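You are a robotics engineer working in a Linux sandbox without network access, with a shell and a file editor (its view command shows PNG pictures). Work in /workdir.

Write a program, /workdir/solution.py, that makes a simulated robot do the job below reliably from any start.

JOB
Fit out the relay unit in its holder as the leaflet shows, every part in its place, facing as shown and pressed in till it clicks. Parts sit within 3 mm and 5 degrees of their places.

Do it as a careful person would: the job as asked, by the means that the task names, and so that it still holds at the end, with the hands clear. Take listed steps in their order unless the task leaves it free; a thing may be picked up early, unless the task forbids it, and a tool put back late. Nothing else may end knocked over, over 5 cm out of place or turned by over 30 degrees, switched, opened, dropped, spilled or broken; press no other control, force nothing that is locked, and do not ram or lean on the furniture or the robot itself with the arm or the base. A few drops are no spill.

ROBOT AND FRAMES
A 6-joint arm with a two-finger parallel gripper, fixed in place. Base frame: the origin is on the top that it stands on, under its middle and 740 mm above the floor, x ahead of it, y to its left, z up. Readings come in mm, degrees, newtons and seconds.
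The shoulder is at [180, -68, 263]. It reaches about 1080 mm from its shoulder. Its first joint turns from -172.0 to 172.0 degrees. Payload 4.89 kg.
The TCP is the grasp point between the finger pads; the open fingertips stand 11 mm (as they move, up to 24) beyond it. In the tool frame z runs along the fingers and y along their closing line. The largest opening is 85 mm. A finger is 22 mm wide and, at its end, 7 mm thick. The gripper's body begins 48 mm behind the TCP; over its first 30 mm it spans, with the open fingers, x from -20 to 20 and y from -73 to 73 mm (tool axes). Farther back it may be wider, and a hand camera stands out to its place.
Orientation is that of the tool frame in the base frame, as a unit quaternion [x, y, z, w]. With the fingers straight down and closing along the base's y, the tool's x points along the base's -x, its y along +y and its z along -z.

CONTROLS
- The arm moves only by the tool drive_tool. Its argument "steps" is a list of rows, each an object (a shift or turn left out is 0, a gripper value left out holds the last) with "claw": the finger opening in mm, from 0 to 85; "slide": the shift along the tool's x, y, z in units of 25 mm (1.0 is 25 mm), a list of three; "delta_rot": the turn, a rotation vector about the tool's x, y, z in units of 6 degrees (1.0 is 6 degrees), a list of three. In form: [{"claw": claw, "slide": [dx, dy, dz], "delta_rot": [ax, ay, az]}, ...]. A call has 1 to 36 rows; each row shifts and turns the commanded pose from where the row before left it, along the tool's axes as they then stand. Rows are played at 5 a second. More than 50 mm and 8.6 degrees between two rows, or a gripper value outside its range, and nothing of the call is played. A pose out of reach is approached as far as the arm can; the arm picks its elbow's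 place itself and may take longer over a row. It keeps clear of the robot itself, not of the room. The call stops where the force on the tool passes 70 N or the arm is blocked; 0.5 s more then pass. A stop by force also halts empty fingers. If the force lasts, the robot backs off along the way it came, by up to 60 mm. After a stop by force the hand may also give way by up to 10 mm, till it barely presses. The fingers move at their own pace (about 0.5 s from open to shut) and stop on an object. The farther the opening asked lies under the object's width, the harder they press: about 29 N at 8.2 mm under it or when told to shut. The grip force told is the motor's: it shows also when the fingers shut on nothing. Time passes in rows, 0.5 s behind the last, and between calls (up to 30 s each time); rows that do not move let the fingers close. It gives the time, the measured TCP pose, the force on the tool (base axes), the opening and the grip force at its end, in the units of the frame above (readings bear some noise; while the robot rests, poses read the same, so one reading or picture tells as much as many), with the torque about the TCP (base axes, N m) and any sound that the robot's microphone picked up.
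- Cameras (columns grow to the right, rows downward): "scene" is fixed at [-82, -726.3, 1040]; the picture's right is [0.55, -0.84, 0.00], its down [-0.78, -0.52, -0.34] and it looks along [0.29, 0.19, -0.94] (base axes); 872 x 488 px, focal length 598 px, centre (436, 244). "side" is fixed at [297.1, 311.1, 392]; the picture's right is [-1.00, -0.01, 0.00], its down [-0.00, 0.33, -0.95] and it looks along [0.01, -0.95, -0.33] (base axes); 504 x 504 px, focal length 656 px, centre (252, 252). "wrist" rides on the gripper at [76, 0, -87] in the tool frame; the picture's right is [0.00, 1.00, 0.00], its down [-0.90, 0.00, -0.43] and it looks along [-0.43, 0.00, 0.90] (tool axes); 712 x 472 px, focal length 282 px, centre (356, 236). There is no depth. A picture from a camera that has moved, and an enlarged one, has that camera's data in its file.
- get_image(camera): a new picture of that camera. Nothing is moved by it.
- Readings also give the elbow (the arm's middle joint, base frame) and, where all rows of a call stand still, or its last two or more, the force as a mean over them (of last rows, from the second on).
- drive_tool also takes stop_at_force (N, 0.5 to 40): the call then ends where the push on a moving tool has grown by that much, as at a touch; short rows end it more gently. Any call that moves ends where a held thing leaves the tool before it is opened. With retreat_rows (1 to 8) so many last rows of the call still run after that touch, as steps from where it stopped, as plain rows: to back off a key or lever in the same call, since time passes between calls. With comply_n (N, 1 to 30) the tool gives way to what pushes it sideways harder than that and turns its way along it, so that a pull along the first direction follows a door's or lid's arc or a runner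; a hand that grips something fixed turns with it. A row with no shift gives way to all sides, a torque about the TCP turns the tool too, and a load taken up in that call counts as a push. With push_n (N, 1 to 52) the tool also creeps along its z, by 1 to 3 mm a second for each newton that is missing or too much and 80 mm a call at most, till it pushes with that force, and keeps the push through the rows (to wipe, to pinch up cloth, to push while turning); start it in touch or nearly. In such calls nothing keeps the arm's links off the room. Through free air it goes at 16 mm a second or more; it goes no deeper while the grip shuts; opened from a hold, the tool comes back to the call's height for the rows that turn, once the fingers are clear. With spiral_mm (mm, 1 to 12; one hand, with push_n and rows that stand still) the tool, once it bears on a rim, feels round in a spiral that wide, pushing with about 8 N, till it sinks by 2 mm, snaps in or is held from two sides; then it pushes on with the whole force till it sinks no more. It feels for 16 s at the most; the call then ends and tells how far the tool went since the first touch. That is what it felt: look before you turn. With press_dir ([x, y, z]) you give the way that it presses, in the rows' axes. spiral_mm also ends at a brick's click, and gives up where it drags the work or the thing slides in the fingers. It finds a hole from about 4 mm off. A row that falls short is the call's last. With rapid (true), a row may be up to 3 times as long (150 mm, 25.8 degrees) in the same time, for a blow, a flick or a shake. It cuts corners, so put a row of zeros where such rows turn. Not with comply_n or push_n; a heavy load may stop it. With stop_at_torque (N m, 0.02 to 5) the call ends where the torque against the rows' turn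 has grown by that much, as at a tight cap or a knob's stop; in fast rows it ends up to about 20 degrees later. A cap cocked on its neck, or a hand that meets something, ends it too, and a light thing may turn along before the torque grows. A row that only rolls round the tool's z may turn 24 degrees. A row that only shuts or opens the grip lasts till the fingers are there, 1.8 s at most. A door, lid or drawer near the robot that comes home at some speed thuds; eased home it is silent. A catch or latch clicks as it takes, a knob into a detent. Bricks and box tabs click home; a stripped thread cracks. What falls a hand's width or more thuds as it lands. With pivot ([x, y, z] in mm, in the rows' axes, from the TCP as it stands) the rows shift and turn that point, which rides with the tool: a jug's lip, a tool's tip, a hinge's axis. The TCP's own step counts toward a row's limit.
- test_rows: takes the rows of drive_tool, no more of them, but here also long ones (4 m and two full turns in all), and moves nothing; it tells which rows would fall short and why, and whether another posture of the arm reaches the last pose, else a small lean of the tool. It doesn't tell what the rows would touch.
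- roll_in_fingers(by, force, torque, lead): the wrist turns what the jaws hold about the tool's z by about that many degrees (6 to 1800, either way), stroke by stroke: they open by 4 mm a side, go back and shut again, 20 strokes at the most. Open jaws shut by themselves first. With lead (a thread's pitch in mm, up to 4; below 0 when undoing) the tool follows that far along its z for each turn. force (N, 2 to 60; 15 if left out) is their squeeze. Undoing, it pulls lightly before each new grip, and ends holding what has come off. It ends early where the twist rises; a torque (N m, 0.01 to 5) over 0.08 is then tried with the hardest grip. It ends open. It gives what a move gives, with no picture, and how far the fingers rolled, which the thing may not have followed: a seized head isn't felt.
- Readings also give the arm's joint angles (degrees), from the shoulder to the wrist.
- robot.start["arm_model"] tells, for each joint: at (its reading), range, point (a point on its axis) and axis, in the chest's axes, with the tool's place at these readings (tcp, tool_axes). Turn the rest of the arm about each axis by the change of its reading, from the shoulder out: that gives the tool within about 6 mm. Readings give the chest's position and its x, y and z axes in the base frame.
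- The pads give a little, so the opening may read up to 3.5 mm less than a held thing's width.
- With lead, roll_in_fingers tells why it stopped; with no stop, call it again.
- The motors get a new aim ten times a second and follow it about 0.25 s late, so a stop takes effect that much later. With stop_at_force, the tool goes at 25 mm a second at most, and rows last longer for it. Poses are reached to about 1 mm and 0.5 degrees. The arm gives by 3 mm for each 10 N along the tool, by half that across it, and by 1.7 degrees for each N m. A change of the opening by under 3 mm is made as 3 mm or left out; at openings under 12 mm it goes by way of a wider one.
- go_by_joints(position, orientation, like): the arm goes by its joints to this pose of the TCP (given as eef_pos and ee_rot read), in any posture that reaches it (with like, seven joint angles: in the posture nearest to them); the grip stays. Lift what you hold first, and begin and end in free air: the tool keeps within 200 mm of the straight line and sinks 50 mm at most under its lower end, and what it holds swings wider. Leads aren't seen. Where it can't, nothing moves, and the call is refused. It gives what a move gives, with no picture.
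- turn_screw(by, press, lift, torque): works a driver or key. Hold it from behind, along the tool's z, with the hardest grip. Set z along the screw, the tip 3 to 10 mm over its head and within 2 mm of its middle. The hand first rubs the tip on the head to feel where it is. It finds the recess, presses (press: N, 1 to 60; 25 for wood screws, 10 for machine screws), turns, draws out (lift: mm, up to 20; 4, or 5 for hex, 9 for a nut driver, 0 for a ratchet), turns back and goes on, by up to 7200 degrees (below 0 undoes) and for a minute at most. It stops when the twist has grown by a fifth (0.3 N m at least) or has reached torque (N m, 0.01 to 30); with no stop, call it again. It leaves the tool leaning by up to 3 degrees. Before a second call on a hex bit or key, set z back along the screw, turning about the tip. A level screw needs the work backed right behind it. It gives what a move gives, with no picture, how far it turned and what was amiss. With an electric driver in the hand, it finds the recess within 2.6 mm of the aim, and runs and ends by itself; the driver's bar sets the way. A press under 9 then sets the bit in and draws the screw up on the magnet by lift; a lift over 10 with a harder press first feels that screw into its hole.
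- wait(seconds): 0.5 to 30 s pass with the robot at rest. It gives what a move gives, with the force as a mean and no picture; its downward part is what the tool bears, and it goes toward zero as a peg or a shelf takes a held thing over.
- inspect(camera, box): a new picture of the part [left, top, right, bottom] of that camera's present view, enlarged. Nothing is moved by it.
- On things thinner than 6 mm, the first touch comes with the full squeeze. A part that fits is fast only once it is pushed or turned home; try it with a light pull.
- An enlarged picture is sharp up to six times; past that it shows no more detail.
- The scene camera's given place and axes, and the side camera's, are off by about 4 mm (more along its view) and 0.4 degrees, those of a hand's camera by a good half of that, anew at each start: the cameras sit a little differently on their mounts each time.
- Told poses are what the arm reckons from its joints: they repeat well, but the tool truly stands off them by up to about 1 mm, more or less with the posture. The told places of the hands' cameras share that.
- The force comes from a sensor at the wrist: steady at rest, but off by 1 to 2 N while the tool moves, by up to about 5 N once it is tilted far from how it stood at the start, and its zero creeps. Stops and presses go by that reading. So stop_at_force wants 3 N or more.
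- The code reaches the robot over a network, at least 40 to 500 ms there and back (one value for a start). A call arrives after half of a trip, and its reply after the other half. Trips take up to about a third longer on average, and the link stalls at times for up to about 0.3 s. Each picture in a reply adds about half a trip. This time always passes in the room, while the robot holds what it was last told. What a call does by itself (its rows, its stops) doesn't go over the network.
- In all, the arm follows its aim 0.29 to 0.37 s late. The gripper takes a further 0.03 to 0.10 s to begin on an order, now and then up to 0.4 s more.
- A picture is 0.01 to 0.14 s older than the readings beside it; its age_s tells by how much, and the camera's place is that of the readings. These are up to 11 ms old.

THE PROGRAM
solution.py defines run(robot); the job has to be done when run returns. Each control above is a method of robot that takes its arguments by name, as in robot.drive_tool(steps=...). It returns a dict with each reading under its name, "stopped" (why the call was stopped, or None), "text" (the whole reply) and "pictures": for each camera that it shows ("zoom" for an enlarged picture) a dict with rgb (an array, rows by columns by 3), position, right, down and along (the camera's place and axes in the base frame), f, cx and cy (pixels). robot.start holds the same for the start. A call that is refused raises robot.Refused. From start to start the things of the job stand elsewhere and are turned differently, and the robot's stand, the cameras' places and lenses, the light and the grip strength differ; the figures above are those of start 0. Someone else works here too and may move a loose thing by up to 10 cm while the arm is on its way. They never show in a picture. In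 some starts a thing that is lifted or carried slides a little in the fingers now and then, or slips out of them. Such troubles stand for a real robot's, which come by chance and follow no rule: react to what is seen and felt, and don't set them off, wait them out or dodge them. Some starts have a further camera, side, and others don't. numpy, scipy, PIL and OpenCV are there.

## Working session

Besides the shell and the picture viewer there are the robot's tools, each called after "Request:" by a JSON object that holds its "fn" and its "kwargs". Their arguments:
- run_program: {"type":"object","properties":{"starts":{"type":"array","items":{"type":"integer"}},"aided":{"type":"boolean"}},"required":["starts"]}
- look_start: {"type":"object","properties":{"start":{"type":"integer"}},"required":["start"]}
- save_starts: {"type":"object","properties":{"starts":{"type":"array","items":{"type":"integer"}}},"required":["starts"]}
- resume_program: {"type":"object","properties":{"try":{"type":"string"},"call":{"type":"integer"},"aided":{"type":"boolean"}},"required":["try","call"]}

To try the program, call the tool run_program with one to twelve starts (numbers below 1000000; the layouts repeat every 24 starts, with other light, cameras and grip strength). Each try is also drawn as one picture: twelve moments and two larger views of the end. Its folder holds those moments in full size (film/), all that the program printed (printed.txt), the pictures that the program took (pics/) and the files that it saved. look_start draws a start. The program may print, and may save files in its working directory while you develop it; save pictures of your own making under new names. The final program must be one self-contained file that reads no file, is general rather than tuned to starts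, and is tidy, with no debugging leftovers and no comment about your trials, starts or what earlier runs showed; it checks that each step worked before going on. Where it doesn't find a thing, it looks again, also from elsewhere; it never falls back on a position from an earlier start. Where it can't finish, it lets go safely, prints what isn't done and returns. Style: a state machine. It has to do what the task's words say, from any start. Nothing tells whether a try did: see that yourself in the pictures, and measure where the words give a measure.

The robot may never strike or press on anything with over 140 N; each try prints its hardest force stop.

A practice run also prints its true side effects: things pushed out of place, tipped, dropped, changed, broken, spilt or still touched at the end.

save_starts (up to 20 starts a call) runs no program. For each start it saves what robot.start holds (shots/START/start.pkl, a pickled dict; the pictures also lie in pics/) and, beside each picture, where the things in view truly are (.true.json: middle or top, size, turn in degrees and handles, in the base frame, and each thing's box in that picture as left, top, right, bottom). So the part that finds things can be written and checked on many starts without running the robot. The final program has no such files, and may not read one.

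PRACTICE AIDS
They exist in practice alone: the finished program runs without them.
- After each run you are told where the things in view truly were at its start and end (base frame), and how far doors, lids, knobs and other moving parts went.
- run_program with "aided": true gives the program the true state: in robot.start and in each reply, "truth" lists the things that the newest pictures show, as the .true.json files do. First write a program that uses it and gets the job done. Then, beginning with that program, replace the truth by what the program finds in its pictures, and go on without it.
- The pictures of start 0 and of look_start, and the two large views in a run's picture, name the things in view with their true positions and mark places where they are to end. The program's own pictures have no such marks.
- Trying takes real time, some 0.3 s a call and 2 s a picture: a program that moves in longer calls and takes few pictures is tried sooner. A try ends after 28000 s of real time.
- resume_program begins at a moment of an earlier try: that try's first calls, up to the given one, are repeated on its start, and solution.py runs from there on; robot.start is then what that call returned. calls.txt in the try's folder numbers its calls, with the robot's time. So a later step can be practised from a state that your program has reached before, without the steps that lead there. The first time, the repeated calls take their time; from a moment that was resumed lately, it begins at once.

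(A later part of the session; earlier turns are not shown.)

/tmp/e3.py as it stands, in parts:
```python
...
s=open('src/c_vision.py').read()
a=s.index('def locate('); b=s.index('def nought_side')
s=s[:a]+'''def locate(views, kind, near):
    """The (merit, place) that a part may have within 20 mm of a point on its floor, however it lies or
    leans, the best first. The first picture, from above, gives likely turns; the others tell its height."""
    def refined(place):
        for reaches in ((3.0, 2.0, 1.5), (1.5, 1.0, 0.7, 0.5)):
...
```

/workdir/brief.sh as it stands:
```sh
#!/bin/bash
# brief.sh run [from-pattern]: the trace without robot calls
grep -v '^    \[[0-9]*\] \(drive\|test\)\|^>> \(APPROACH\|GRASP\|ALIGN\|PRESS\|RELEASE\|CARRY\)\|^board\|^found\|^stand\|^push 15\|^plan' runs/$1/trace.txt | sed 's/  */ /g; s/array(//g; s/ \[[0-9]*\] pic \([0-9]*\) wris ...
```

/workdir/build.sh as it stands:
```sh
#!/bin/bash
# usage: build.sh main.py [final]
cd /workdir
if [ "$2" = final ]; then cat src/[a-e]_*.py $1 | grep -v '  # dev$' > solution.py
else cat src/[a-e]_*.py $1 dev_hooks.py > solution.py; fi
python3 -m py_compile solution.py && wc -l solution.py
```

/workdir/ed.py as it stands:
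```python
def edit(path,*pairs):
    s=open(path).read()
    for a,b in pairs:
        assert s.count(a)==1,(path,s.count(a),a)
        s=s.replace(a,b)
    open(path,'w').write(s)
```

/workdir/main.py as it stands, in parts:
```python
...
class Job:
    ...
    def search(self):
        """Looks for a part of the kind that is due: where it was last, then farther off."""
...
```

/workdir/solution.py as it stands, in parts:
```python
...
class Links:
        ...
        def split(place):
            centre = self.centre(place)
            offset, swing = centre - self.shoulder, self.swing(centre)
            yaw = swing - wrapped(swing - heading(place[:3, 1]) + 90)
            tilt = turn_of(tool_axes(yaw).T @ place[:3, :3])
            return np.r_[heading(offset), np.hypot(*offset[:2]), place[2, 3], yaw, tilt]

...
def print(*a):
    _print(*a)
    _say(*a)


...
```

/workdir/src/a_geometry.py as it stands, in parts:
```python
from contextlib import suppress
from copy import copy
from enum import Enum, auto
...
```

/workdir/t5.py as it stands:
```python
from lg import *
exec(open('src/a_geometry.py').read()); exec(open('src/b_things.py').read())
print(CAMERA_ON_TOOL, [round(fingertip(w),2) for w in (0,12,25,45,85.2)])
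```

View /workdir/v/g1.png

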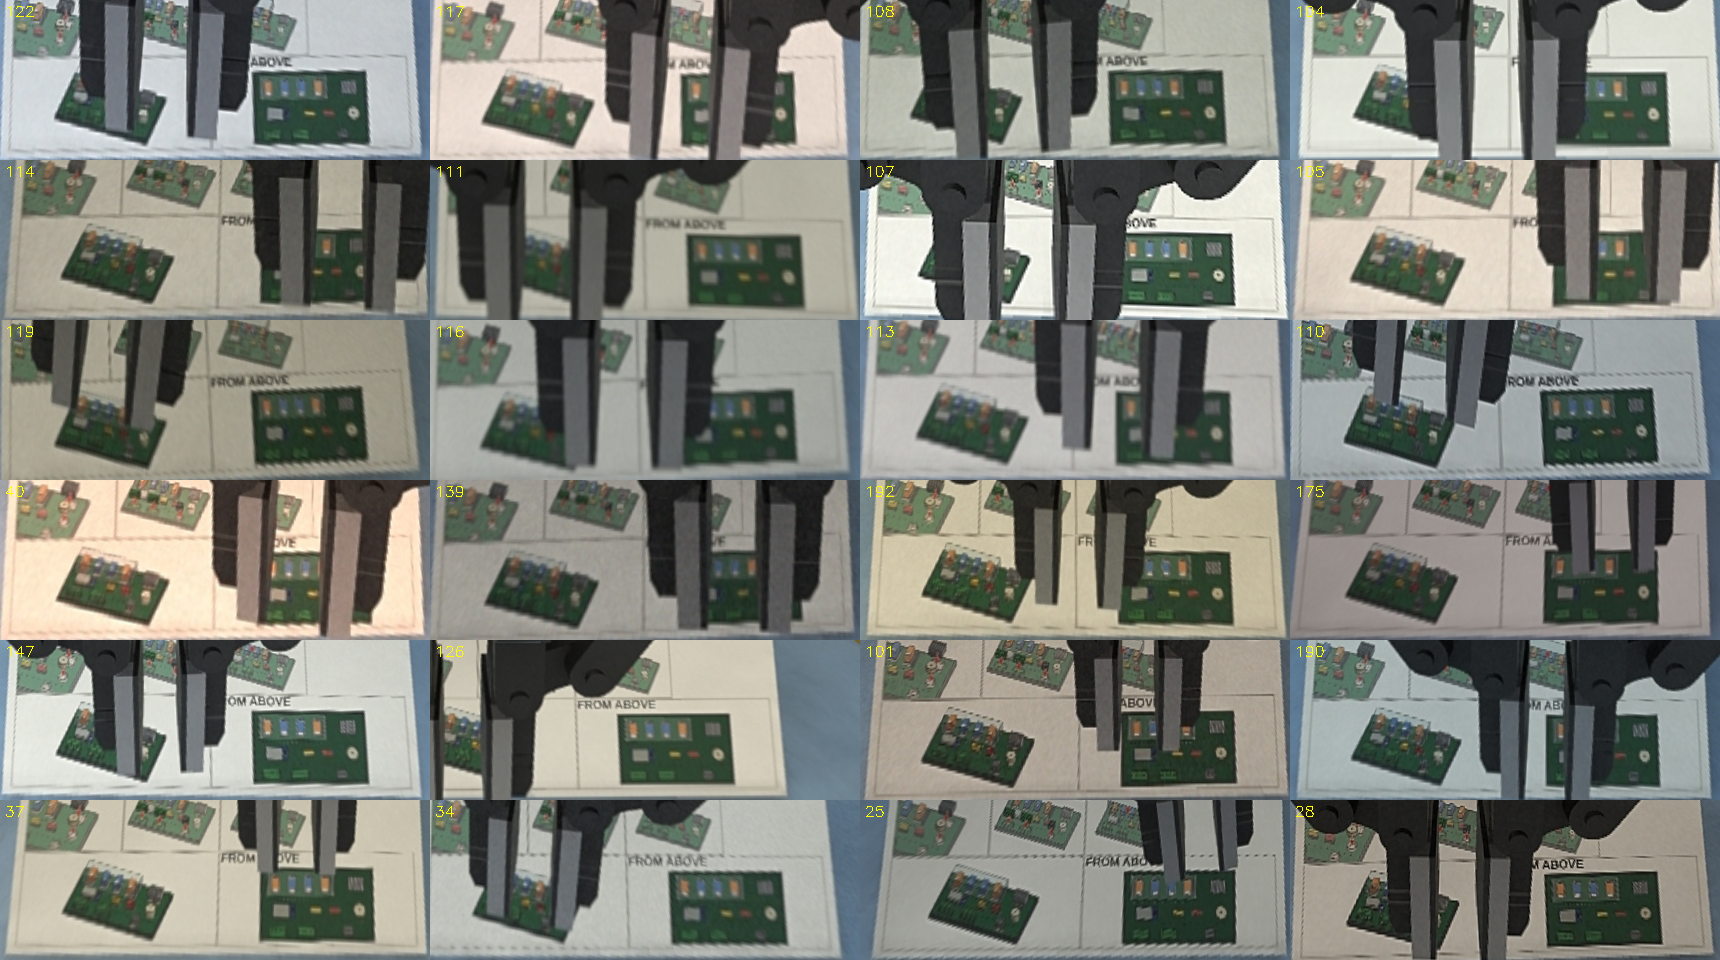

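```bash
cd /workdir && PYTHONPATH=. python3 - <<'E'
from ed import edit
edit('src/a_geometry.py',
('from contextlib import suppress\n','''"""Fits out the relay unit: thirteen parts from two trays, each pressed into its socket till it clicks.

Things are found by fitting models of their edges and colours to the cameras' pictures. Each part
is measured where it lies, again in the fingers over its socket, and once more when it is seated.
A part that has been moved or has fallen is searched for and, if need be, turned over on the table.
The job is the state machine Job, at the end of this file.
"""

from contextlib import suppress
'''))
E
./build.sh main.py final && cat > chk.py <<'E'
import ast,re,collections
src=open('solution.py').read(); t=ast.parse(src)
names=collections.Counter(re.findall(r'[A-Za-z_]\w*',re.sub(r'""".*?"""|#[^\n]*','',src,flags=re.S)))
states={s.lower() for s in re.findall(r'^    (\w+) = auto',src,flags=re.M)}
print('once:',[n for n in ast.walk(t) if 0],sorted({x for n in ast.walk(t) for x in ([n.name] if isinstance(n,(ast.FunctionDef,ast.ClassDef)) else [n.id] if isinstance(n,ast.Name) and isinstance(n.ctx,ast.Store) else [n.attr] if isinstance(n,ast.Attribute) and isinstance(n.ctx,ast.Store) else [a.name for a in n.names] if isinstance(n,ast.ImportFrom) else []) if names[x]==1 and x not in states}))
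for f in ast.walk(t):
    if isinstance(f,ast.FunctionDef):
        st={n.id for n in ast.walk(f) if isinstance(n,ast.Name) and isinstance(n.ctx,ast.Store)}|{a.arg for a in f.args.args}
        ld={n.id for n in ast.walk(f) if isinstance(n,ast.Name) and isinstance(n.ctx,ast.Load)}
        if st-ld-{'_','self'}: print('unused in',f.name,st-ld-{'_','self'})
print('long',[(i+1,len(l)) for i,l in enumerate(src.split('\n')) if len(l)>125])
print(re.findall(r'\b_[a-zA-Z]\w*',src), [l for l in src.split('\n') if re.search(r'\b(trial|practice|truth|dev|debug)\b',l)])
E
python3 chk.py; ./build.sh main.py
```

```text
1897 solution.py
once: [] []
unused in sight_in_hand {'share'}
long [(303, 126), (384, 126), (448, 128), (724, 142), (839, 137), (844, 139), (845, 134), (879, 126), (1112, 137), (1315, 129), (1327, 127), (1360, 127), (1371, 127), (1539, 127), (1574, 131), (1581, 131), (1603, 127), (1659, 126), (1698, 126)]
[] []
2046 solution.py
```

Request:
{"fn": "run_program", "kwargs": {"starts": [200,201,202,203,204,205,206,207,208,209,210,211]}}

```text
start 200: the program ran to its end; ended at 477 s after 288 calls; force stops 0; side effects: none; picture: runs/039_start200/film.png
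truly, at the start (base frame, mm): power relay middle [184.0, -360.0, 18.0], turned -70.0 degrees; power relay middle [163.0, -272.0, 18.0], turned -86.0 degrees; power relay middle [252.0, -343.0, 18.0], turned -62.0 degrees; power relay middle [231.0, -256.0, 18.0], turned -81.0 degrees; blade fuse middle [145.0, -806.0, 17.0], turned -90.0 degrees; blade fuse middle [145.0, -856.0, 17.0], turned -90.0 degrees; terminal block middle [203.0, -786.0, 16.0], turned -82.0 degrees; terminal block middle [203.0, -876.0, 16.0], turned -96.0 degrees; supply block middle [258.0, -786.0, 16.0], turned -98.0 degrees; processor module middle [258.0, -871.0, 13.0], turned -85.0 degrees; heat sink middle [310.0, -786.0, 17.0], turned -78.0 degrees; buzzer middle [310.0, -871.0, 14.0], turned -90.0 degrees; relay guard middle [316.0, -281.0, 21.0], turned -74.0 degrees; relay kit tray middle [246.0, -298.0, 6.0], turned -76.0 degrees; relay unit middle [273.0, -550.0, 18.0], turned -90.0 degrees; leaflet middle [564.0, -575.0, 133.0], turned -92.0 degrees
truly, at the end (base frame, mm): power relay middle [309.0, -471.0, 34.0], turned -90.0 degrees; power relay middle [310.0, -535.0, 34.0], turned -90.0 degrees; power relay middle [310.0, -503.0, 34.0], turned -90.0 degrees; power relay middle [310.0, -567.0, 34.0], turned -90.0 degrees; blade fuse middle [264.0, -585.0, 30.0], turned -90.0 degrees; blade fuse middle [264.0, -549.0, 30.0], turned -90.0 degrees; terminal block middle [226.0, -476.0, 33.0], turned -90.0 degrees; terminal block middle [227.0, -531.0, 33.0], turned -90.0 degrees; supply block middle [227.0, -611.0, 33.0], turned -90.0 degrees; processor module middle [262.0, -487.0, 29.0], turned -90.0 degrees; heat sink middle [310.0, -627.0, 34.0], turned -90.0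 degrees; buzzer middle [264.0, -633.0, 30.0], turned -90.0 degrees; relay guard middle [310.0, -519.0, 36.0], turned -90.0 degrees; relay unit middle [274.0, -551.0, 18.0], turned -90.0 degrees; leaflet middle [564.0, -575.0, 133.0], turned -92.0 degrees; relay kit tray middle [246.0, -298.0, 6.0], turned -76.0 degrees

start 201: the program ran to its end; ended at 552 s after 310 calls; force stops 0; side effects: none; picture: runs/039_start201/film.png
truly, at the start (base frame, mm): power relay middle [169.0, -335.0, 18.0], turned -74.0 degrees; power relay middle [153.0, -246.0, 18.0], turned -90.0 degrees; power relay middle [238.0, -322.0, 18.0], turned -66.0 degrees; power relay middle [222.0, -233.0, 18.0], turned -85.0 degrees; blade fuse middle [221.0, -815.0, 17.0], turned -108.0 degrees; blade fuse middle [205.0, -862.0, 17.0], turned -108.0 degrees; terminal block middle [282.0, -814.0, 16.0], turned -100.0 degrees; terminal block middle [254.0, -899.0, 16.0], turned -114.0 degrees; supply block middle [334.0, -831.0, 16.0], turned -116.0 degrees; processor module middle [308.0, -912.0, 13.0], turned -103.0 degrees; heat sink middle [383.0, -847.0, 17.0], turned -96.0 degrees; buzzer middle [357.0, -928.0, 14.0], turned -108.0 degrees; relay guard middle [305.0, -264.0, 21.0], turned -78.0 degrees
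truly, at the end (base frame, mm): power relay middle [310.0, -470.0, 34.0], turned -90.0 degrees; power relay middle [310.0, -534.0, 34.0], turned -90.0 degrees; power relay middle [310.0, -502.0, 34.0], turned -91.0 degrees; power relay middle [310.0, -566.0, 34.0], turned -90.0 degrees; blade fuse middle [263.0, -584.0, 30.0], turned -90.0 degrees; blade fuse middle [264.0, -548.0, 30.0], turned -90.0 degrees; terminal block middle [227.0, -475.0, 33.0], turned -91.0 degrees; terminal block middle [227.0, -530.0, 33.0], turned -90.0 degrees; supply block middle [226.0, -610.0, 33.0], turned -90.0 degrees; processor module middle [263.0, -486.0, 29.0], turned -91.0 degrees; heat sink middle [309.0, -626.0, 34.0], turned -90.0 degrees; buzzer middle [263.0, -632.0, 30.0], turned -108.0 degrees; relay guard middle [310.0, -518.0, 36.0], turned -90.0 degrees; relay unit middle [274.0, -550.0, 18.0], turned -90.0 degrees; leaflet middle [565.0, -453.0, 133.0], turned -90.0 degrees; relay kit tray middle [235.0, -277.0, 6.0], turned -80.0 degrees
Trouble in APPROACH: the supply block isn't where it was
X3 spiral [-1.17 -0.41  0.44  0.29 -0.31 -0.07]

start 202: the program ran to its end; ended at 517 s after 290 calls; force stops 0; side effects: none; picture: runs/039_start202/film.png
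truly, at the start (base frame, mm): power relay middle [200.0, -347.0, 18.0], turned -68.0 degrees; power relay middle [175.0, -260.0, 18.0], turned -84.0 degrees; power relay middle [267.0, -328.0, 18.0], turned -60.0 degrees; power relay middle [243.0, -241.0, 18.0], turned -79.0 degrees; blade fuse middle [166.0, -795.0, 17.0], turned -118.0 degrees; blade fuse middle [142.0, -839.0, 17.0], turned -118.0 degrees; terminal block middle [226.0, -804.0, 16.0], turned -110.0 degrees; terminal block middle [184.0, -884.0, 16.0], turned -124.0 degrees; supply block middle [275.0, -830.0, 16.0], turned -126.0 degrees; processor module middle [235.0, -905.0, 13.0], turned -113.0 degrees; heat sink middle [321.0, -854.0, 17.0], turned -106.0 degrees; buzzer middle [281.0, -929.0, 14.0], turned -118.0 degrees; relay guard middle [329.0, -263.0, 21.0], turned -72.0 degrees; fuse stand middle [154.0, -817.0, 9.0], turned -118.0 degrees
truly, at the end (base frame, mm): power relay middle [310.0, -470.0, 34.0], turned -90.0 degrees; power relay middle [310.0, -534.0, 34.0], turned -90.0 degrees; power relay middle [310.0, -502.0, 34.0], turned -90.0 degrees; power relay middle [310.0, -566.0, 34.0], turned -90.0 degrees; blade fuse middle [264.0, -584.0, 30.0], turned -90.0 degrees; blade fuse middle [264.0, -548.0, 30.0], turned -90.0 degrees; terminal block middle [227.0, -475.0, 33.0], turned -90.0 degrees; terminal block middle [227.0, -530.0, 33.0], turned -90.0 degrees; supply block middle [227.0, -610.0, 33.0], turned -90.0 degrees; processor module middle [263.0, -486.0, 29.0], turned -90.0 degrees; heat sink middle [310.0, -626.0, 34.0], turned -90.0 degrees; buzzer middle [264.0, -632.0, 30.0], turned -118.0 degrees; relay guard middle [310.0, -518.0, 36.0], turned -90.0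 degrees; relay unit middle [274.0, -550.0, 18.0], turned -90.0 degrees; leaflet middle [560.0, -643.0, 133.0], turned -84.0 degrees; relay kit tray middle [260.0, -283.0, 6.0], turned -74.0 degrees

start 203: the program ran to its end; ended at 501 s after 301 calls; force stops 0; side effects: none; picture: runs/039_start203/film.png
truly, at the start (base frame, mm): power relay middle [194.0, -375.0, 18.0], turned -95.0 degrees; power relay middle [211.0, -287.0, 18.0], turned -111.0 degrees; power relay middle [263.0, -388.0, 18.0], turned -87.0 degrees; power relay middle [280.0, -300.0, 18.0], turned -106.0 degrees; blade fuse middle [225.0, -843.0, 17.0], turned -96.0 degrees; blade fuse middle [220.0, -893.0, 17.0], turned -96.0 degrees; terminal block middle [284.0, -829.0, 16.0], turned -88.0 degrees; terminal block middle [275.0, -919.0, 16.0], turned -102.0 degrees; supply block middle [339.0, -835.0, 16.0], turned -104.0 degrees; processor module middle [330.0, -919.0, 13.0], turned -91.0 degrees; heat sink middle [391.0, -840.0, 17.0], turned -84.0 degrees; buzzer middle [382.0, -924.0, 14.0], turned -96.0 degrees; relay guard middle [347.0, -359.0, 21.0], turned -99.0 degrees; relay kit tray middle [276.0, -345.0, 6.0], turned -101.0 degrees; relay unit middle [273.0, -600.0, 18.0], turned -90.0 degrees; leaflet middle [581.0, -654.0, 133.0], turned -91.0 degrees
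truly, at the end (base frame, mm): power relay middle [309.0, -520.0, 34.0], turned -90.0 degrees; power relay middle [309.0, -584.0, 34.0], turned -90.0 degrees; power relay middle [309.0, -552.0, 34.0], turned -90.0 degrees; power relay middle [309.0, -616.0, 34.0], turned -89.0 degrees; blade fuse middle [263.0, -634.0, 30.0], turned -91.0 degrees; blade fuse middle [263.0, -598.0, 30.0], turned -90.0 degrees; terminal block middle [226.0, -525.0, 33.0], turned -91.0 degrees; terminal block middle [226.0, -580.0, 33.0], turned -90.0 degrees; supply block middle [226.0, -660.0, 33.0], turned -90.0 degrees; processor module middle [262.0, -536.0, 29.0], turned -90.0 degrees; heat sink middle [309.0, -676.0, 34.0], turned -90.0 degrees; buzzer middle [263.0, -682.0, 30.0], turned -96.0 degrees; relay guard middle [309.0, -568.0, 36.0], turned -90.0 degrees; relay unit middle [273.0, -600.0, 18.0], turned -90.0 degrees; relay kit tray middle [276.0, -345.0, 6.0], turned -101.0 degrees; leaflet middle [581.0, -654.0, 133.0], turned -91.0 degrees
Trouble in APPROACH: the supply block isn't where it was

start 204: the program ran to its end; ended at 458 s after 301 calls; force stops 0; side effects: none; picture: runs/039_start204/film.png
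truly, at the start (base frame, mm): power relay middle [321.0, 182.0, 18.0], turned 18.0 degrees; power relay middle [233.0, 163.0, 18.0], turned 2.0 degrees; power relay middle [306.0, 251.0, 18.0], turned 26.0 degrees; power relay middle [218.0, 231.0, 18.0], turned 7.0 degrees; blade fuse middle [853.0, 156.0, 17.0], turned 12.0 degrees; blade fuse middle [902.0, 166.0, 17.0], turned 12.0 degrees; terminal block middle [822.0, 209.0, 16.0], turned 20.0 degrees; terminal block middle [910.0, 227.0, 16.0], turned 6.0 degrees; supply block middle [810.0, 263.0, 16.0], turned 4.0 degrees; processor module middle [894.0, 280.0, 13.0], turned 17.0 degrees; heat sink middle [800.0, 314.0, 17.0], turned 24.0 degrees; buzzer middle [883.0, 331.0, 14.0], turned 12.0 degrees; relay guard middle [246.0, 316.0, 21.0], turned 14.0 degrees; relay unit middle [550.0, 273.0, 18.0], turned 0.0 degrees
truly, at the end (base frame, mm): power relay middle [471.0, 309.0, 34.0], turned -1.0 degrees; power relay middle [535.0, 308.0, 34.0], turned 0.0 degrees; power relay middle [503.0, 309.0, 34.0], turned 0.0 degrees; power relay middle [567.0, 308.0, 34.0], turned 0.0 degrees; blade fuse middle [585.0, 262.0, 30.0], turned -1.0 degrees; blade fuse middle [549.0, 263.0, 30.0], turned -1.0 degrees; terminal block middle [476.0, 225.0, 33.0], turned 0.0 degrees; terminal block middle [531.0, 225.0, 33.0], turned 0.0 degrees; supply block middle [611.0, 225.0, 33.0], turned 0.0 degrees; processor module middle [487.0, 262.0, 29.0], turned 0.0 degrees; heat sink middle [627.0, 308.0, 34.0], turned 0.0 degrees; buzzer middle [633.0, 262.0, 30.0], turned 8.0 degrees; relay guard middle [519.0, 308.0, 36.0], turned 0.0 degrees; relay unit middle [551.0, 272.0, 18.0], turned 0.0 degrees; leaflet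 middle [606.0, 544.0, 133.0], turned -4.0 degrees; relay kit tray middle [261.0, 246.0, 6.0], turned 12.0 degrees

start 205: the program ran to its end; ended at 508 s after 300 calls; force stops 0; side effects: none; picture: runs/039_start205/film.png
truly, at the start (base frame, mm): power relay middle [154.0, -340.0, 18.0], turned -89.0 degrees; power relay middle [162.0, -250.0, 18.0], turned -105.0 degrees; power relay middle [224.0, -346.0, 18.0], turned -81.0 degrees; power relay middle [232.0, -257.0, 18.0], turned -100.0 degrees; blade fuse middle [158.0, -813.0, 17.0], turned -118.0 degrees; blade fuse middle [134.0, -857.0, 17.0], turned -118.0 degrees; terminal block middle [218.0, -823.0, 16.0], turned -110.0 degrees; terminal block middle [176.0, -902.0, 16.0], turned -124.0 degrees; supply block middle [267.0, -849.0, 16.0], turned -126.0 degrees; processor module middle [227.0, -924.0, 13.0], turned -113.0 degrees; heat sink middle [313.0, -873.0, 17.0], turned -106.0 degrees; buzzer middle [272.0, -948.0, 14.0], turned -118.0 degrees; relay guard middle [305.0, -308.0, 21.0], turned -93.0 degrees; relay kit tray middle [233.0, -302.0, 6.0], turned -95.0 degrees; leaflet middle [531.0, -530.0, 133.0], turned -91.0 degrees; relay unit middle [273.0, -600.0, 18.0], turned -90.0 degrees
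truly, at the end (base frame, mm): power relay middle [310.0, -520.0, 34.0], turned -90.0 degrees; power relay middle [310.0, -584.0, 34.0], turned -90.0 degrees; power relay middle [310.0, -552.0, 34.0], turned -90.0 degrees; power relay middle [310.0, -616.0, 34.0], turned -89.0 degrees; blade fuse middle [264.0, -634.0, 30.0], turned -90.0 degrees; blade fuse middle [264.0, -598.0, 30.0], turned -90.0 degrees; terminal block middle [227.0, -525.0, 33.0], turned -89.0 degrees; terminal block middle [227.0, -580.0, 33.0], turned -90.0 degrees; supply block middle [227.0, -660.0, 33.0], turned -90.0 degrees; processor module middle [263.0, -536.0, 30.0], turned -90.0 degrees; heat sink middle [310.0, -676.0, 34.0], turned -90.0 degrees; buzzer middle [264.0, -682.0, 30.0], turned -119.0 degrees; relay guard middle [310.0, -568.0, 36.0], turned -90.0 degrees; relay unit middle [274.0, -600.0, 18.0], turned -90.0 degrees; leaflet middle [531.0, -530.0, 133.0], turned -91.0 degrees; relay kit tray middle [233.0, -302.0, 6.0], turned -95.0 degrees

start 206: the program ran to its end; ended at 501 s after 284 calls; force stops 0; side effects: none; picture: runs/039_start206/film.png
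truly, at the start (base frame, mm): power relay middle [219.0, -356.0, 18.0], turned -61.0 degrees; power relay middle [185.0, -272.0, 18.0], turned -77.0 degrees; power relay middle [284.0, -329.0, 18.0], turned -53.0 degrees; power relay middle [249.0, -246.0, 18.0], turned -72.0 degrees; blade fuse middle [117.0, -871.0, 17.0], turned -100.0 degrees; blade fuse middle [108.0, -920.0, 17.0], turned -100.0 degrees; terminal block middle [178.0, -862.0, 16.0], turned -92.0 degrees; terminal block middle [162.0, -950.0, 16.0], turned -106.0 degrees; supply block middle [232.0, -872.0, 16.0], turned -108.0 degrees; processor module middle [217.0, -955.0, 13.0], turned -95.0 degrees; heat sink middle [283.0, -881.0, 17.0], turned -88.0 degrees; buzzer middle [268.0, -964.0, 14.0], turned -100.0 degrees; relay guard middle [338.0, -258.0, 21.0], turned -65.0 degrees
truly, at the end (base frame, mm): power relay middle [310.0, -520.0, 34.0], turned -90.0 degrees; power relay middle [310.0, -584.0, 34.0], turned -90.0 degrees; power relay middle [310.0, -552.0, 34.0], turned -90.0 degrees; power relay middle [310.0, -616.0, 34.0], turned -90.0 degrees; blade fuse middle [264.0, -635.0, 30.0], turned -90.0 degrees; blade fuse middle [264.0, -599.0, 30.0], turned -90.0 degrees; terminal block middle [227.0, -526.0, 33.0], turned -90.0 degrees; terminal block middle [227.0, -581.0, 33.0], turned -90.0 degrees; supply block middle [227.0, -661.0, 33.0], turned -90.0 degrees; processor module middle [263.0, -536.0, 29.0], turned -90.0 degrees; heat sink middle [310.0, -676.0, 34.0], turned -90.0 degrees; buzzer middle [264.0, -682.0, 30.0], turned -100.0 degrees; relay guard middle [310.0, -568.0, 36.0], turned -90.0 degrees; relay unit middle [274.0, -600.0, 18.0], turned -90.0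 degrees; leaflet middle [513.0, -674.0, 133.0], turned -80.0 degrees; relay kit tray middle [271.0, -285.0, 6.0], turned -67.0 degrees

start 207: the program ran to its end; ended at 1249 s after 601 calls; force stops 0; side effects: none; picture: runs/039_start207/film.png
truly, at the start (base frame, mm): power relay middle [200.0, -329.0, 18.0], turned -84.0 degrees; power relay middle [199.0, -239.0, 18.0], turned -100.0 degrees; power relay middle [270.0, -328.0, 18.0], turned -76.0 degrees; power relay middle [269.0, -238.0, 18.0], turned -95.0 degrees; blade fuse middle [193.0, -780.0, 17.0], turned -100.0 degrees; blade fuse middle [185.0, -829.0, 17.0], turned -100.0 degrees; terminal block middle [254.0, -770.0, 16.0], turned -92.0 degrees; terminal block middle [239.0, -859.0, 16.0], turned -106.0 degrees; supply block middle [308.0, -779.0, 16.0], turned -108.0 degrees; processor module middle [294.0, -863.0, 13.0], turned -95.0 degrees; heat sink middle [359.0, -788.0, 17.0], turned -88.0 degrees; buzzer middle [345.0, -872.0, 14.0], turned -100.0 degrees; relay guard middle [346.0, -283.0, 21.0], turned -88.0 degrees
truly, at the end (base frame, mm): power relay middle [310.0, -469.0, 34.0], turned -90.0 degrees; power relay middle [310.0, -533.0, 34.0], turned -90.0 degrees; power relay middle [310.0, -501.0, 34.0], turned -90.0 degrees; power relay middle [310.0, -565.0, 34.0], turned -90.0 degrees; blade fuse middle [264.0, -583.0, 30.0], turned -91.0 degrees; blade fuse middle [264.0, -547.0, 30.0], turned -90.0 degrees; terminal block middle [227.0, -474.0, 33.0], turned -90.0 degrees; terminal block middle [227.0, -529.0, 33.0], turned -90.0 degrees; supply block middle [227.0, -609.0, 33.0], turned -90.0 degrees; processor module middle [263.0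, -485.0, 29.0], turned -90.0 degrees; heat sink middle [310.0, -625.0, 34.0], turned -90.0 degrees; buzzer middle [264.0, -631.0, 30.0], turned -97.0 degrees; relay guard middle [310.0, -517.0, 36.0], turned -90.0 degrees; relay unit middle [274.0, -549.0, 18.0], turned -90.0 degrees; relay kit tray middle [274.0, -283.0, 6.0], turned -90.0 degrees; leaflet middle [569.0, -653.0, 133.0], turned -91.0 degrees
Trouble in CARRY: stopped in row 5: the held thing left the tool; the commanded pose is now the measured one
Trouble in SET_DOWN: the red fuse slipped from the fingers

start 208: the program ran to its end; ended at 426 s after 282 calls; force stops 0; side effects: none; picture: runs/039_start208/film.png
truly, at the start (base frame, mm): power relay middle [170.0, -331.0, 18.0], turned -80.0 degrees; power relay middle [163.0, -241.0, 18.0], turned -96.0 degrees; power relay middle [239.0, -326.0, 18.0], turned -72.0 degrees; power relay middle [233.0, -236.0, 18.0], turned -91.0 degrees; blade fuse middle [210.0, -842.0, 17.0], turned -78.0 degrees; blade fuse middle [221.0, -891.0, 17.0], turned -78.0 degrees; terminal block middle [263.0, -810.0, 16.0], turned -70.0 degrees; terminal block middle [282.0, -898.0, 16.0], turned -84.0 degrees; supply block middle [316.0, -798.0, 16.0], turned -86.0 degrees; processor module middle [334.0, -881.0, 13.0], turned -73.0 degrees; heat sink middle [367.0, -787.0, 17.0], turned -66.0 degrees; buzzer middle [385.0, -870.0, 14.0], turned -78.0 degrees; relay guard middle [313.0, -276.0, 21.0], turned -84.0 degrees; relay unit middle [273.0, -550.0, 18.0], turned -90.0 degrees; relay kit tray middle [241.0, -281.0, 6.0], turned -86.0 degrees; leaflet middle [556.0, -479.0, 133.0], turned -84.0 degrees
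truly, at the end (base frame, mm): power relay middle [310.0, -470.0, 34.0], turned -90.0 degrees; power relay middle [310.0, -534.0, 34.0], turned -90.0 degrees; power relay middle [310.0, -502.0, 34.0], turned -90.0 degrees; power relay middle [310.0, -566.0, 34.0], turned -90.0 degrees; blade fuse middle [264.0, -584.0, 30.0], turned -90.0 degrees; blade fuse middle [264.0, -548.0, 30.0], turned -90.0 degrees; terminal block middle [227.0, -475.0, 33.0], turned -90.0 degrees; terminal block middle [227.0, -530.0, 33.0], turned -90.0 degrees; supply block middle [227.0, -610.0, 33.0], turned -90.0 degrees; processor module middle [263.0, -486.0, 29.0], turned -90.0 degrees; heat sink middle [310.0, -626.0, 34.0], turned -90.0 degrees; buzzer middle [264.0, -632.0, 30.0], turned -79.0 degrees; relay guard middle [310.0, -518.0, 36.0], turned -90.0 degrees; relay unit middle [274.0, -550.0, 18.0], turned -90.0 degrees; leaflet middle [556.0, -479.0, 133.0], turned -84.0 degrees; relay kit tray middle [241.0, -281.0, 6.0], turned -86.0 degrees

start 209: the program ran to its end; ended at 532 s after 292 calls; force stops 0; side effects: none; picture: runs/039_start209/film.png
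truly, at the start (base frame, mm): power relay middle [209.0, -339.0, 18.0], turned -79.0 degrees; power relay middle [202.0, -250.0, 18.0], turned -95.0 degrees; power relay middle [279.0, -334.0, 18.0], turned -71.0 degrees; power relay middle [272.0, -244.0, 18.0], turned -90.0 degrees; blade fuse middle [176.0, -842.0, 17.0], turned -97.0 degrees; blade fuse middle [170.0, -891.0, 17.0], turned -97.0 degrees; terminal block middle [236.0, -829.0, 16.0], turned -89.0 degrees; terminal block middle [225.0, -918.0, 16.0], turned -103.0 degrees; supply block middle [291.0, -835.0, 16.0], turned -105.0 degrees; processor module middle [280.0, -920.0, 13.0], turned -92.0 degrees; heat sink middle [342.0, -842.0, 17.0], turned -85.0 degrees; buzzer middle [332.0, -926.0, 14.0], turned -97.0 degrees; relay guard middle [352.0, -283.0, 21.0], turned -83.0 degrees; relay kit tray middle [280.0, -289.0, 6.0], turned -85.0 degrees; relay unit middle [273.0, -600.0, 18.0], turned -90.0 degrees; leaflet middle [540.0, -562.0, 133.0], turned -89.0 degrees
truly, at the end (base frame, mm): power relay middle [309.0, -519.0, 34.0], turned -90.0 degrees; power relay middle [309.0, -583.0, 34.0], turned -90.0 degrees; power relay middle [309.0, -551.0, 34.0], turned -90.0 degrees; power relay middle [309.0, -615.0, 34.0], turned -90.0 degrees; blade fuse middle [263.0, -633.0, 30.0], turned -90.0 degrees; blade fuse middle [263.0, -597.0, 30.0], turned -90.0 degrees; terminal block middle [226.0, -524.0, 33.0], turned -90.0 degrees; terminal block middle [226.0, -579.0, 33.0], turned -90.0 degrees; supply block middle [226.0, -659.0, 33.0], turned -90.0 degrees; processor module middle [262.0, -535.0, 30.0], turned -90.0 degrees; heat sink middle [309.0, -675.0, 34.0], turned -90.0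 degrees; buzzer middle [263.0, -681.0, 30.0], turned -98.0 degrees; relay guard middle [309.0, -567.0, 36.0], turned -90.0 degrees; relay unit middle [273.0, -599.0, 18.0], turned -90.0 degrees; leaflet middle [540.0, -562.0, 133.0], turned -89.0 degrees; relay kit tray middle [280.0, -289.0, 6.0], turned -85.0 degrees

start 210: the program ran to its end; ended at 470 s after 283 calls; force stops 0; side effects: none; picture: runs/039_start210/film.png
truly, at the start (base frame, mm): power relay middle [177.0, -329.0, 18.0], turned -84.0 degrees; power relay middle [177.0, -239.0, 18.0], turned -100.0 degrees; power relay middle [247.0, -329.0, 18.0], turned -76.0 degrees; power relay middle [247.0, -239.0, 18.0], turned -95.0 degrees; blade fuse middle [111.0, -767.0, 17.0], turned -122.0 degrees; blade fuse middle [85.0, -809.0, 17.0], turned -122.0 degrees; terminal block middle [171.0, -781.0, 16.0], turned -114.0 degrees; terminal block middle [123.0, -857.0, 16.0], turned -128.0 degrees; supply block middle [218.0, -810.0, 16.0], turned -130.0 degrees; processor module middle [172.0, -882.0, 13.0], turned -117.0 degrees; heat sink middle [262.0, -838.0, 17.0], turned -110.0 degrees; buzzer middle [216.0, -910.0, 14.0], turned -122.0 degrees; relay guard middle [324.0, -284.0, 21.0], turned -88.0 degrees; fuse stand middle [98.0, -788.0, 9.0], turned -122.0 degrees; relay unit middle [273.0, -550.0, 18.0], turned -90.0 degrees; small parts tray middle [166.0, -831.0, 6.0], turned -122.0 degrees
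truly, at the end (base frame, mm): power relay middle [310.0, -470.0, 34.0], turned -90.0 degrees; power relay middle [310.0, -534.0, 34.0], turned -90.0 degrees; power relay middle [310.0, -502.0, 34.0], turned -90.0 degrees; power relay middle [310.0, -566.0, 34.0], turned -90.0 degrees; blade fuse middle [264.0, -585.0, 30.0], turned -91.0 degrees; blade fuse middle [264.0, -548.0, 30.0], turned -89.0 degrees; terminal block middle [227.0, -475.0, 33.0], turned -90.0 degrees; terminal block middle [227.0, -530.0, 33.0], turned -90.0 degrees; supply block middle [227.0, -610.0, 33.0], turned -90.0 degrees; processor module middle [263.0, -486.0, 29.0], turned -90.0 degrees; heat sink middle [310.0, -626.0, 34.0], turned -91.0 degrees; buzzer middle [264.0, -632.0, 30.0], turned -122.0 degrees; relay guard middle [310.0, -518.0, 36.0], turned -90.0 degrees; relay unit middle [274.0, -550.0, 18.0], turned -90.0 degrees; leaflet middle [553.0, -431.0, 133.0], turned -88.0 degrees; relay kit tray middle [252.0, -284.0, 6.0], turned -90.0 degrees

start 211: the program ran to its end; ended at 605 s after 302 calls; force stops 0; side effects: none; picture: runs/039_start211/film.png
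truly, at the start (base frame, mm): power relay middle [164.0, -269.0, 18.0], turned -102.0 degrees; power relay middle [192.0, -183.0, 18.0], turned -118.0 degrees; power relay middle [230.0, -291.0, 18.0], turned -94.0 degrees; power relay middle [258.0, -205.0, 18.0], turned -113.0 degrees; blade fuse middle [110.0, -855.0, 17.0], turned -74.0 degrees; blade fuse middle [124.0, -903.0, 17.0], turned -74.0 degrees; terminal block middle [161.0, -820.0, 16.0], turned -66.0 degrees; terminal block middle [185.0, -907.0, 16.0], turned -80.0 degrees; supply block middle [214.0, -805.0, 16.0], turned -82.0 degrees; processor module middle [236.0, -887.0, 13.0], turned -69.0 degrees; heat sink middle [264.0, -791.0, 17.0], turned -62.0 degrees; buzzer middle [287.0, -873.0, 14.0], turned -74.0 degrees; relay guard middle [317.0, -272.0, 21.0], turned -106.0 degrees; fuse stand middle [117.0, -879.0, 9.0], turned -74.0 degrees
truly, at the end (base frame, mm): power relay middle [310.0, -470.0, 34.0], turned -91.0 degrees; power relay middle [310.0, -534.0, 34.0], turned -90.0 degrees; power relay middle [310.0, -502.0, 34.0], turned -91.0 degrees; power relay middle [310.0, -566.0, 34.0], turned -90.0 degrees; blade fuse middle [264.0, -584.0, 30.0], turned -90.0 degrees; blade fuse middle [264.0, -549.0, 30.0], turned -91.0 degrees; terminal block middle [227.0, -475.0, 33.0], turned -90.0 degrees; terminal block middle [227.0, -530.0, 33.0], turned -90.0 degrees; supply block middle [227.0, -610.0, 33.0], turned -90.0 degrees; processor module middle [263.0, -486.0, 29.0], turned -90.0 degrees; heat sink middle [310.0, -626.0, 34.0], turned -90.0 degrees; buzzer middle [264.0, -632.0, 30.0], turned -76.0 degrees; relay guard middle [310.0, -518.0, 36.0], turned -90.0 degrees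; relay unit middle [274.0, -550.0, 18.0], turned -90.0 degrees; leaflet middle [564.0, -488.0, 133.0], turned -89.0 degrees; relay kit tray middle [249.0, -250.0, 6.0], turned -108.0 degrees
Trouble in APPROACH: the supply block isn't where it was
```

```bash
cd /workdir; for r in 201 203 211; do echo == $r; grep 'found supply' runs/039_start$r/trace.txt | sed 's/  */ /g'; ./brief.sh 039_start$r 140 | grep -B3 -A9 "^Trouble in APP" | grep -v '^>>'; done; echo; for r in runs/039_*; do grep -A8 '^grasp supply' $r/trace.txt | grep '^hover' | head -1 | cut -c6-11; done | tr '\n' ' '; echo; cat runs/039_*/trace.txt | grep '^hover' | cut -d' ' -f2 | sort -n | head -20 | tr '\n' ' '; echo;  cat runs/039_*/trace.txt | grep '^found' | sed 's/ \[.*//' | awk '{print $NF, $2, $3}' | sort -n | head -8 | tr '\n' ';'
```

```text
== 201
found supply block 0.87 [ 335.03 -830.99 3.94 -0. 0.07 -115.88]
grasp supply block [ 335.03 -830.99 3.94 -0. 0.07 -115.88] pitch 0 0 yaw -26 w 16.8 z [ 0. -0. 32.75] last True goal up [0. 0. 1.] chain 1
#67 hover 0.0 [ -7.47 7.98 0. 0.09 0.17 -177.35]
Trouble in APPROACH: the supply block isn't where it was
#68 search [(0.77, [ 291., -860., 16.])), (0.77, [ 291., -860., 16.])), (0.48, [ 223., -805., 16.])), (0.46, [ 339., -665., 11.])), (0.45, [
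#69 #70 #71 close 0.79 [ 291.71 -860.02 4.3 0.34 -0.83 -119.31] [0. 0.01 1. ] 4.219542252724288
grasp supply block [ 291.71 -860.02 4.3 0.34 -0.83 -119.31] pitch -1 0 yaw -29 w 16.8 z [ 0. -0. 32.75] last True goal up [0. 0. 1.] chain 1
#72 hover 0.94 [ 0.11 -0.3 0.35 -0.15 0.03 -0.17]
#73 at 0.89 [-0.22 -0.13 0.02 0.06 -0.02 0.04] tool off [-0.35 0.57 0.07 0.06 -0.09 0.4 ]
== 203
found supply block 0.7 [ 340.04 -835.53 3.99 0.1 0.02 -103.22]
grasp supply block [ 340.04 -835.53 3.99 0.1 0.02 -103.22] pitch 0 0 yaw -103 w 14.9 z [-0. 0. 32.79] last True goal up [0. 0. 1.] chain 1
#67 hover 0.0 [0. 0. 0. 0. 0. 0.]
Trouble in APPROACH: the supply block isn't where it was
#68 search [(0.73, [ 300., -881., 16.])), (0.73, [ 300., -881., 16.])), (0.58, [ 304., -878., 39.])), (0.58, [ 304., -878., 39.])), (0.55, [
#69 #70 #71 close 0.88 [ 299.7 -881.01 4.22 0.33 -0.84 -105.81] [0. 0.01 1. ] 4.12126584505577
grasp supply block [ 299.7 -881.01 4.22 0.33 -0.84 -105.81] pitch -6 -5 yaw -16 w 16.8 z [ 0. -1.64 33.83] last True goal up [0. 0. 1.] chai
#72 hover 0.96 [-0.06 -0.29 0.27 -0.06 0.06 -0.06]
#73 at 0.92 [-0.25 0.21 0.04 0.07 0.03 -0. ] tool off [ 0.26 -0.32 -0.23 0.06 0.03 0.32]
== 211
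found supply block 0.82 [ 213.23 -807.02 4.07 -0.1 -0.22 -81.41]
grasp supply block [ 213.23 -807.02 4.07 -0.1 -0.22 -81.41] pitch 0 0 yaw -81 w 14.9 z [-0. 0. 32.79] last True goal up [0. 0. 1.] chain 1
#67 hover 0.0 [0. 0. 0. 0. 0. 0.]
Trouble in APPROACH: the supply block isn't where it was
#68 search [(0.82, [ 200., -897., 16.])), (0.82, [ 200., -897., 16.])), (0.61, [ 200., -896., 12.])), (0.53, [ 198., -893., 16.])), (0.46, [
#69 #70 #71 close 0.9 [ 200.11 -896.29 4.41 -0.08 -0.22 -90.81] [0. 0. 1.] 4.373612817622122
grasp supply block [ 200.11 -896.29 4.41 -0.08 -0.22 -90.81] pitch -5 -5 yaw -91 w 14.9 z [-1.66 0. 34.01] last True goal up [0. 0. 1.] chai
#72 hover 0.94 [ 0.04 0.03 -0.14 -0.1 -0.05 0.09]
#73 at 0.89 [ 0.02 0.07 0.02 0.01 0.02 -0.08] tool off [-0.06 0.11 -0.18 0.08 -0.26 0.32]

 0.94   0.0 [  0.97   0.0 [  0.95   0.96   0.97   0.95   0.91   0.89   0.92   0.0 [ 
0.0 0.0 0.0 0.74 0.75 0.78 0.8 0.81 0.81 0.81 0.81 0.81 0.81 0.82 0.82 0.82 0.82 0.82 0.82 0.82 
0.65 heat sink;0.65 processor module;0.67 buzzer 0.67;0.67 buzzer 0.67;0.68 heat sink;0.69 terminal block;0.7 supply block;0.7 terminal block;
```

```bash
cd /workdir && ./brief.sh 039_start207 130 | awk '/^Trouble in CARRY/{f=1} f' | grep -v '^>> \(CHOOSE\|RECOVER\)' | sed 's/search \[\(.\{60\}\).*/search \1/' | awk '/F2/||!g{print} /B1/{g=1}' | head -90 | cut -c1-120 | awk '/close 0\.[0-4]/{n++; next} {if(n)printf "(%d low closes) ",n; n=0; print}'
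```

```text
Trouble in CARRY: stopped in row 5: the held thing left the tool; the commanded pose is now the measured one
>> SEARCH F2
#44 search (0.75, [ 212., -801., 6.])), (0.74, [ 212., -801., 6.])), (0
#45 #46 #47 close 0.84 [ 202.78 -802.9 7.89 65.42 82.4 74.71] [-0.02 1. -0.08] 3.449595231039603
>> FIND_ROOM F2
#48 clutter 0.31785876
grasp red fuse [ 202.78 -802.9 7.89 -79.1 62.8 -59.03] pitch 0 -5 yaw 12 w 19.0 z [ 0. -24.79 19.62] last False goal up 
#49 hover 0.95 [0.04 0.2 0.52 0.01 0.56 0.06]
#50 at 0.96 [-0.12 0.08 -0.27 0.02 -0.09 0.01] tool off [-0.35 -0.35 3.03 0.1 0.04 0.21]
>> SET_DOWN F2
#51 held 0.98 [-0.2 -0.3 -1.1] [-0.5 -0.6 2.1]
down [ 0.07 -1.57 0.61 0.13 -0.13 0.12]
>> READ_RATING F2
#52 hover 0.81 [ 0.85 0.25 1.01 0.21 -1.1 0.12]
nought -1
>> DRAG F2
drag [ 100.69 -550.35 29.59 0. 180. 0. ] 0 [30. 0. 0.]
>> SEARCH F2
#53 search (0.8, [ 130., -550., 6.])), (0.8, [ 130., -550., 6.])), (0.8
#54 #55 #56 close 0.84 [ 129.52 -540.3 3.32 93.45 1.37 0.66] [-0.01 1. -0.06] -0.5851975201882103
>> READ_RATING F2
#57 hover 0.75 [ 0.05 0.16 -0.07 0.21 -1.4 0.02]
nought -1
>> DRAG F2
drag [ 129.91 -549.7 29.54 0. 180. 0. ] 0 [30. 0. 0.]
>> SEARCH F2
#58 search (0.8, [ 159., -549., 6.])), (0.8, [ 159., -549., 6.])), (0.8
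#59 #60 #61 close 0.87 [ 159.11 -539.65 3.16 92.78 1.65 0.6 ] [-0.01 1. -0.05] -0.5680816583603661
grasp red fuse [ 159.11 -539.65 3.16 -2.32 129.94 -123.77] pitch 3 0 yaw -89 w 19.0 z [ 0. -24.6 12.75] last False goal 
#62 hover 0.92 [ 0.13 0.14 -0.1 -0.06 0.32 0.02]
#63 at 0.94 [ 0.15 -0.02 0.18 0.01 -0.03 0.02] tool off [ 0.35 -0.16 2.63 0.06 0.37 -0.28]
>> SET_DOWN F2
#64 held 0.99 [-0. -0.1 0.9] [ 0.1 -0.7 -0.7]
down [-0.86 0.32 0.47 0.1 0.08 -0.08]
>> READ_RATING F2
#65 hover 0.81 [-0.76 0.32 0.19 0.21 0.2 0.05]
nought -1
>> DRAG F2
drag [ 102.09 -549.53 29.52 0. 180. 0. ] 0 [-25.98 15. 0. ]
>> SEARCH F2
#66 search (0.8, [ 76., -535., 6.])), (0.78, [ 76., -534., 7.])), (0.78
#67 #68 #69 close 0.91 [ 76.82 -525.07 2.86 91.61 0.14 0.08] [-0. 1. -0.03] -0.37999363917687745
grasp red fuse [ 76.82 -525.07 2.86 -0.2 129.01 -125.43] pitch 2 0 yaw -90 w 19.0 z [ 0. -24.6 12.75] last False goal up
#70 hover 0.92 [ 0.02 0.14 0.29 -0.05 0.3 0. ]
#71 at 0.94 [ 0.06 0.01 0.01 -0.01 -0.09 -0.01] tool off [0.58 0.24 2.67 0.42 0.02 0.12]
>> SET_DOWN F2
#72 held 0.99 [0. 0.2 0.1] [-0.1 0.3 0.9]
down [-0.04 0.17 0.59 -0.32 -0.04 0.18]
>> READ_RATING F2
#73 hover 0.81 [-0.09 0.26 0.46 0.22 0.1 0.06]
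nought -1
>> DRAG F2
drag [ 101.43 -549.8 29.59 0. 180. 0. ] 0 [-25.98 15. 0. ]
>> SEARCH F2
#74 search (0.8, [ 76., -535., 7.])), (0.8, [ 76., -535., 7.])), (0.79,
#75 #76 #77 close 0.87 [ 76.11 -525.25 2.77 91.28 -0.33 0.51] [ 0.01 1. -0.02] -0.4415712474432891
grasp red fuse [ 76.11 -525.25 2.77 0.46 128.37 -125.52] pitch 1 0 yaw -90 w 19.0 z [ 0. -24.6 12.75] last False goal up
#78 hover 0.91 [ 0.13 0.17 -0.02 0.04 0.05 -0.02]
#79 at 0.93 [-0.16 -0.01 -0.04 -0.02 -0.27 -0.01] tool off [-0.61 -0.04 3.05 0.03 -0.12 0.16]
>> SET_DOWN F2
#80 held 1.0 [0. 0.1 0.6] [ 0. 0.5 -0.1]
down [-0.31 0.38 -0.03 -0.32 0.12 -0.02]
>> READ_RATING F2
#81 hover 0.81 [-0.34 0.31 -0.32 0.21 0.55 0.1 ]
nought -1
>> DRAG F2
drag [ 101.62 -549.02 29.54 0. 180. 0. ] 0 [-25.98 15. 0. ]
>> SEARCH F2
#82 search (0.78, [ 77., -534., 7.])), (0.78, [ 77., -534., 6.])), (0.7
#83 #84 #85 close 0.78 [ 76.75 -524.72 3.51 -0.11 -131.2 122.55] [ 0.01 -1. -0.07] -0.521477253681943
grasp red fuse [ 76.75 -524.72 3.51 -0.11 -131.2 122.55] pitch 4 0 yaw -90 w 19.0 z [ 0. -24.6 12.75] last False goal up
#86 hover 0.92 [ 0.03 0.18 -0.11 -0. 0.09 0.01]
#87 at 0.93 [-0.19 -0.06 0.16 0.06 -0.33 -0.01] tool off [ 0.38 0.09 2.67 -0.15 0.12 0.23]
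>> SET_DOWN F2
#88 held 0.99 [-0.1 0.2 0.6] [-0. -1. 0.2]
down [-0.05 0.2 0.39 0.05 -0.14 -0.2 ]
>> READ_RATING F2
#89 hover 0.81 [-0.14 0.24 -0.22 0.19 0.01 0.06]
nought -1
>> DRAG F2
drag [ 101.5 -549.12 29.6 0. 180. 0. ] 0 [-25.98 15. 0. ]
>> SEARCH F2
#90 search (0.81, [ 76., -535., 7.])), (0.81, [ 76., -535., 7.])), (0.8
#91 #92 #93 close 0.84 [ 76.27 -525.41 2.87 93.81 0.03 -0.3 ] [-0. 1. -0.07] -1.123258040332224
grasp red fuse [ 76.27 -525.41 2.87 0.04 -131.24 122.79] pitch -1 -5 yaw -90 w 19.0 z [ 0. -24.75 10.58] last False goal
#94 hover 0.92 [ 0.21 -0.13 -0.11 0.07 -0.17 -0.01]
#95 at 0.93 [ 0.09 -0.12 0.09 0.1 -0.35 -0.01] tool off [-0.23 -0.28 3.38 -0.1 0.52 0.41]
>> SET_DOWN F2
#96 held 0.99 [-0. -0.1 0.4] [ 0. -1.5 -0. ]
down [0.42 0. 0.32 0.09 0.05 0.34]
```

```bash
cd /workdir && awk '/pic 52 /{f=1} f' runs/039_start207/trace.txt | awk '/>> DRAG/{exit} {print}' | cut -c1-150 | sed 's/  */ /g' | uniq -c -f2 | head -20; echo ...; ./brief.sh 039_start207 150 | awk '/#96/{f=1} f' | grep '^grasp\|nought\|^Trouble\|^>> DRAG\|seated\|^touch' | awk '/seated/{print;exit}{print}' | cut -c1-150 | tail -22; cat t50.py
```

```text
      1  [204] pic 52 wrist f1331 (1.5s)
      1 hover 0.81 [ 0.85 0.25 1.01 0.21 -1.1 0.12]
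      1 nought -1
      1 >> CHOOSE F2
...
nought -1
>> DRAG F2
grasp red fuse [ 76.37 -524.77 3.04 0.37 -129.63 123.74] pitch 3 0 yaw -90 w 19.0 z [ 0. -24.6 9.75] last False goal up [-0. -1. 0.] chain 2
Trouble in SET_DOWN: the red fuse slipped from the fingers
grasp red fuse [ 48.82 -585.6 2.99 -86.55 36.37 -31.88] pitch -3 -5 yaw 46 w 19.0 z [ 0. -25.02 13.57] last False goal up [-0. -1. 0.] chain 2
nought 1
grasp red fuse [ 100.62 -540.61 2.59 -0.39 -126.94 127.45] pitch 60 -30 yaw -90 w 19.0 z [ 0. -20.07 29.52] last True goal up [0. 0. 1.] chain 1
touch [-0.26 0.41 5.63 -0.11 0.25 0.06]
#117 seated 0.93 [ 0.3 -0.26 -0.39 -0.01 0.29 -0.25]
from lib import *
import lib, sys
lib._say=lambda *a: print('   ',*a)
K={k.name:k for k in {s.kind for s in STEPS}}
def bench_at(r,i):
    L=load(r); s=int(r.split('start')[1])%24
    links=Links(pickle.load(open(f'shots/{s}/start.pkl','rb')))
    z=[z for z in L[:i+1] if z.get('bench')][-1]; d=z['bench']
    b=Bench(links,d['board'],d['trays'],d['leaflet'],[s for s in STEPS if s.name in d['fitted']])
    b.stands=d['stands']; b.parts=[Part(K[n],p) for n,p in d['parts']]; b.bare_spot=b.board@pose((0,-170,0))
    return b,[s for s in STEPS if s.name==z['step']][0],L
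def halts(b,kind): return [b.bare_spot@flat_pose(0,0,0,yaw)@r for r in kind.rests for yaw in range(0,360,45)]
if __name__=='__main__':
    b,st,L=bench_at(sys.argv[1],int(sys.argv[2]))
    part=b.loose(st.kind)[0]; print(short(part.place),[carry(inverse(t),part.middle) for t in b.trays])
    t=time.time(); p=Planner(b,part,b.board@st.seat,halts(b,st.kind)); print(time.time()-t,np.isfinite(p.costs).sum(axis=1))
    for m in p.best_chain(): print(m.ends,round(pitch_of(m.pick)),round(pitch_of(m.put)),m.width,m.tool[:3,3])
    t=time.time(); d=list(islice(p.drags(),20)); print('drags',len(d),[(round(pitch_of(s)),e) for s,e in d[:7:3]],round(time.time()-t))
```

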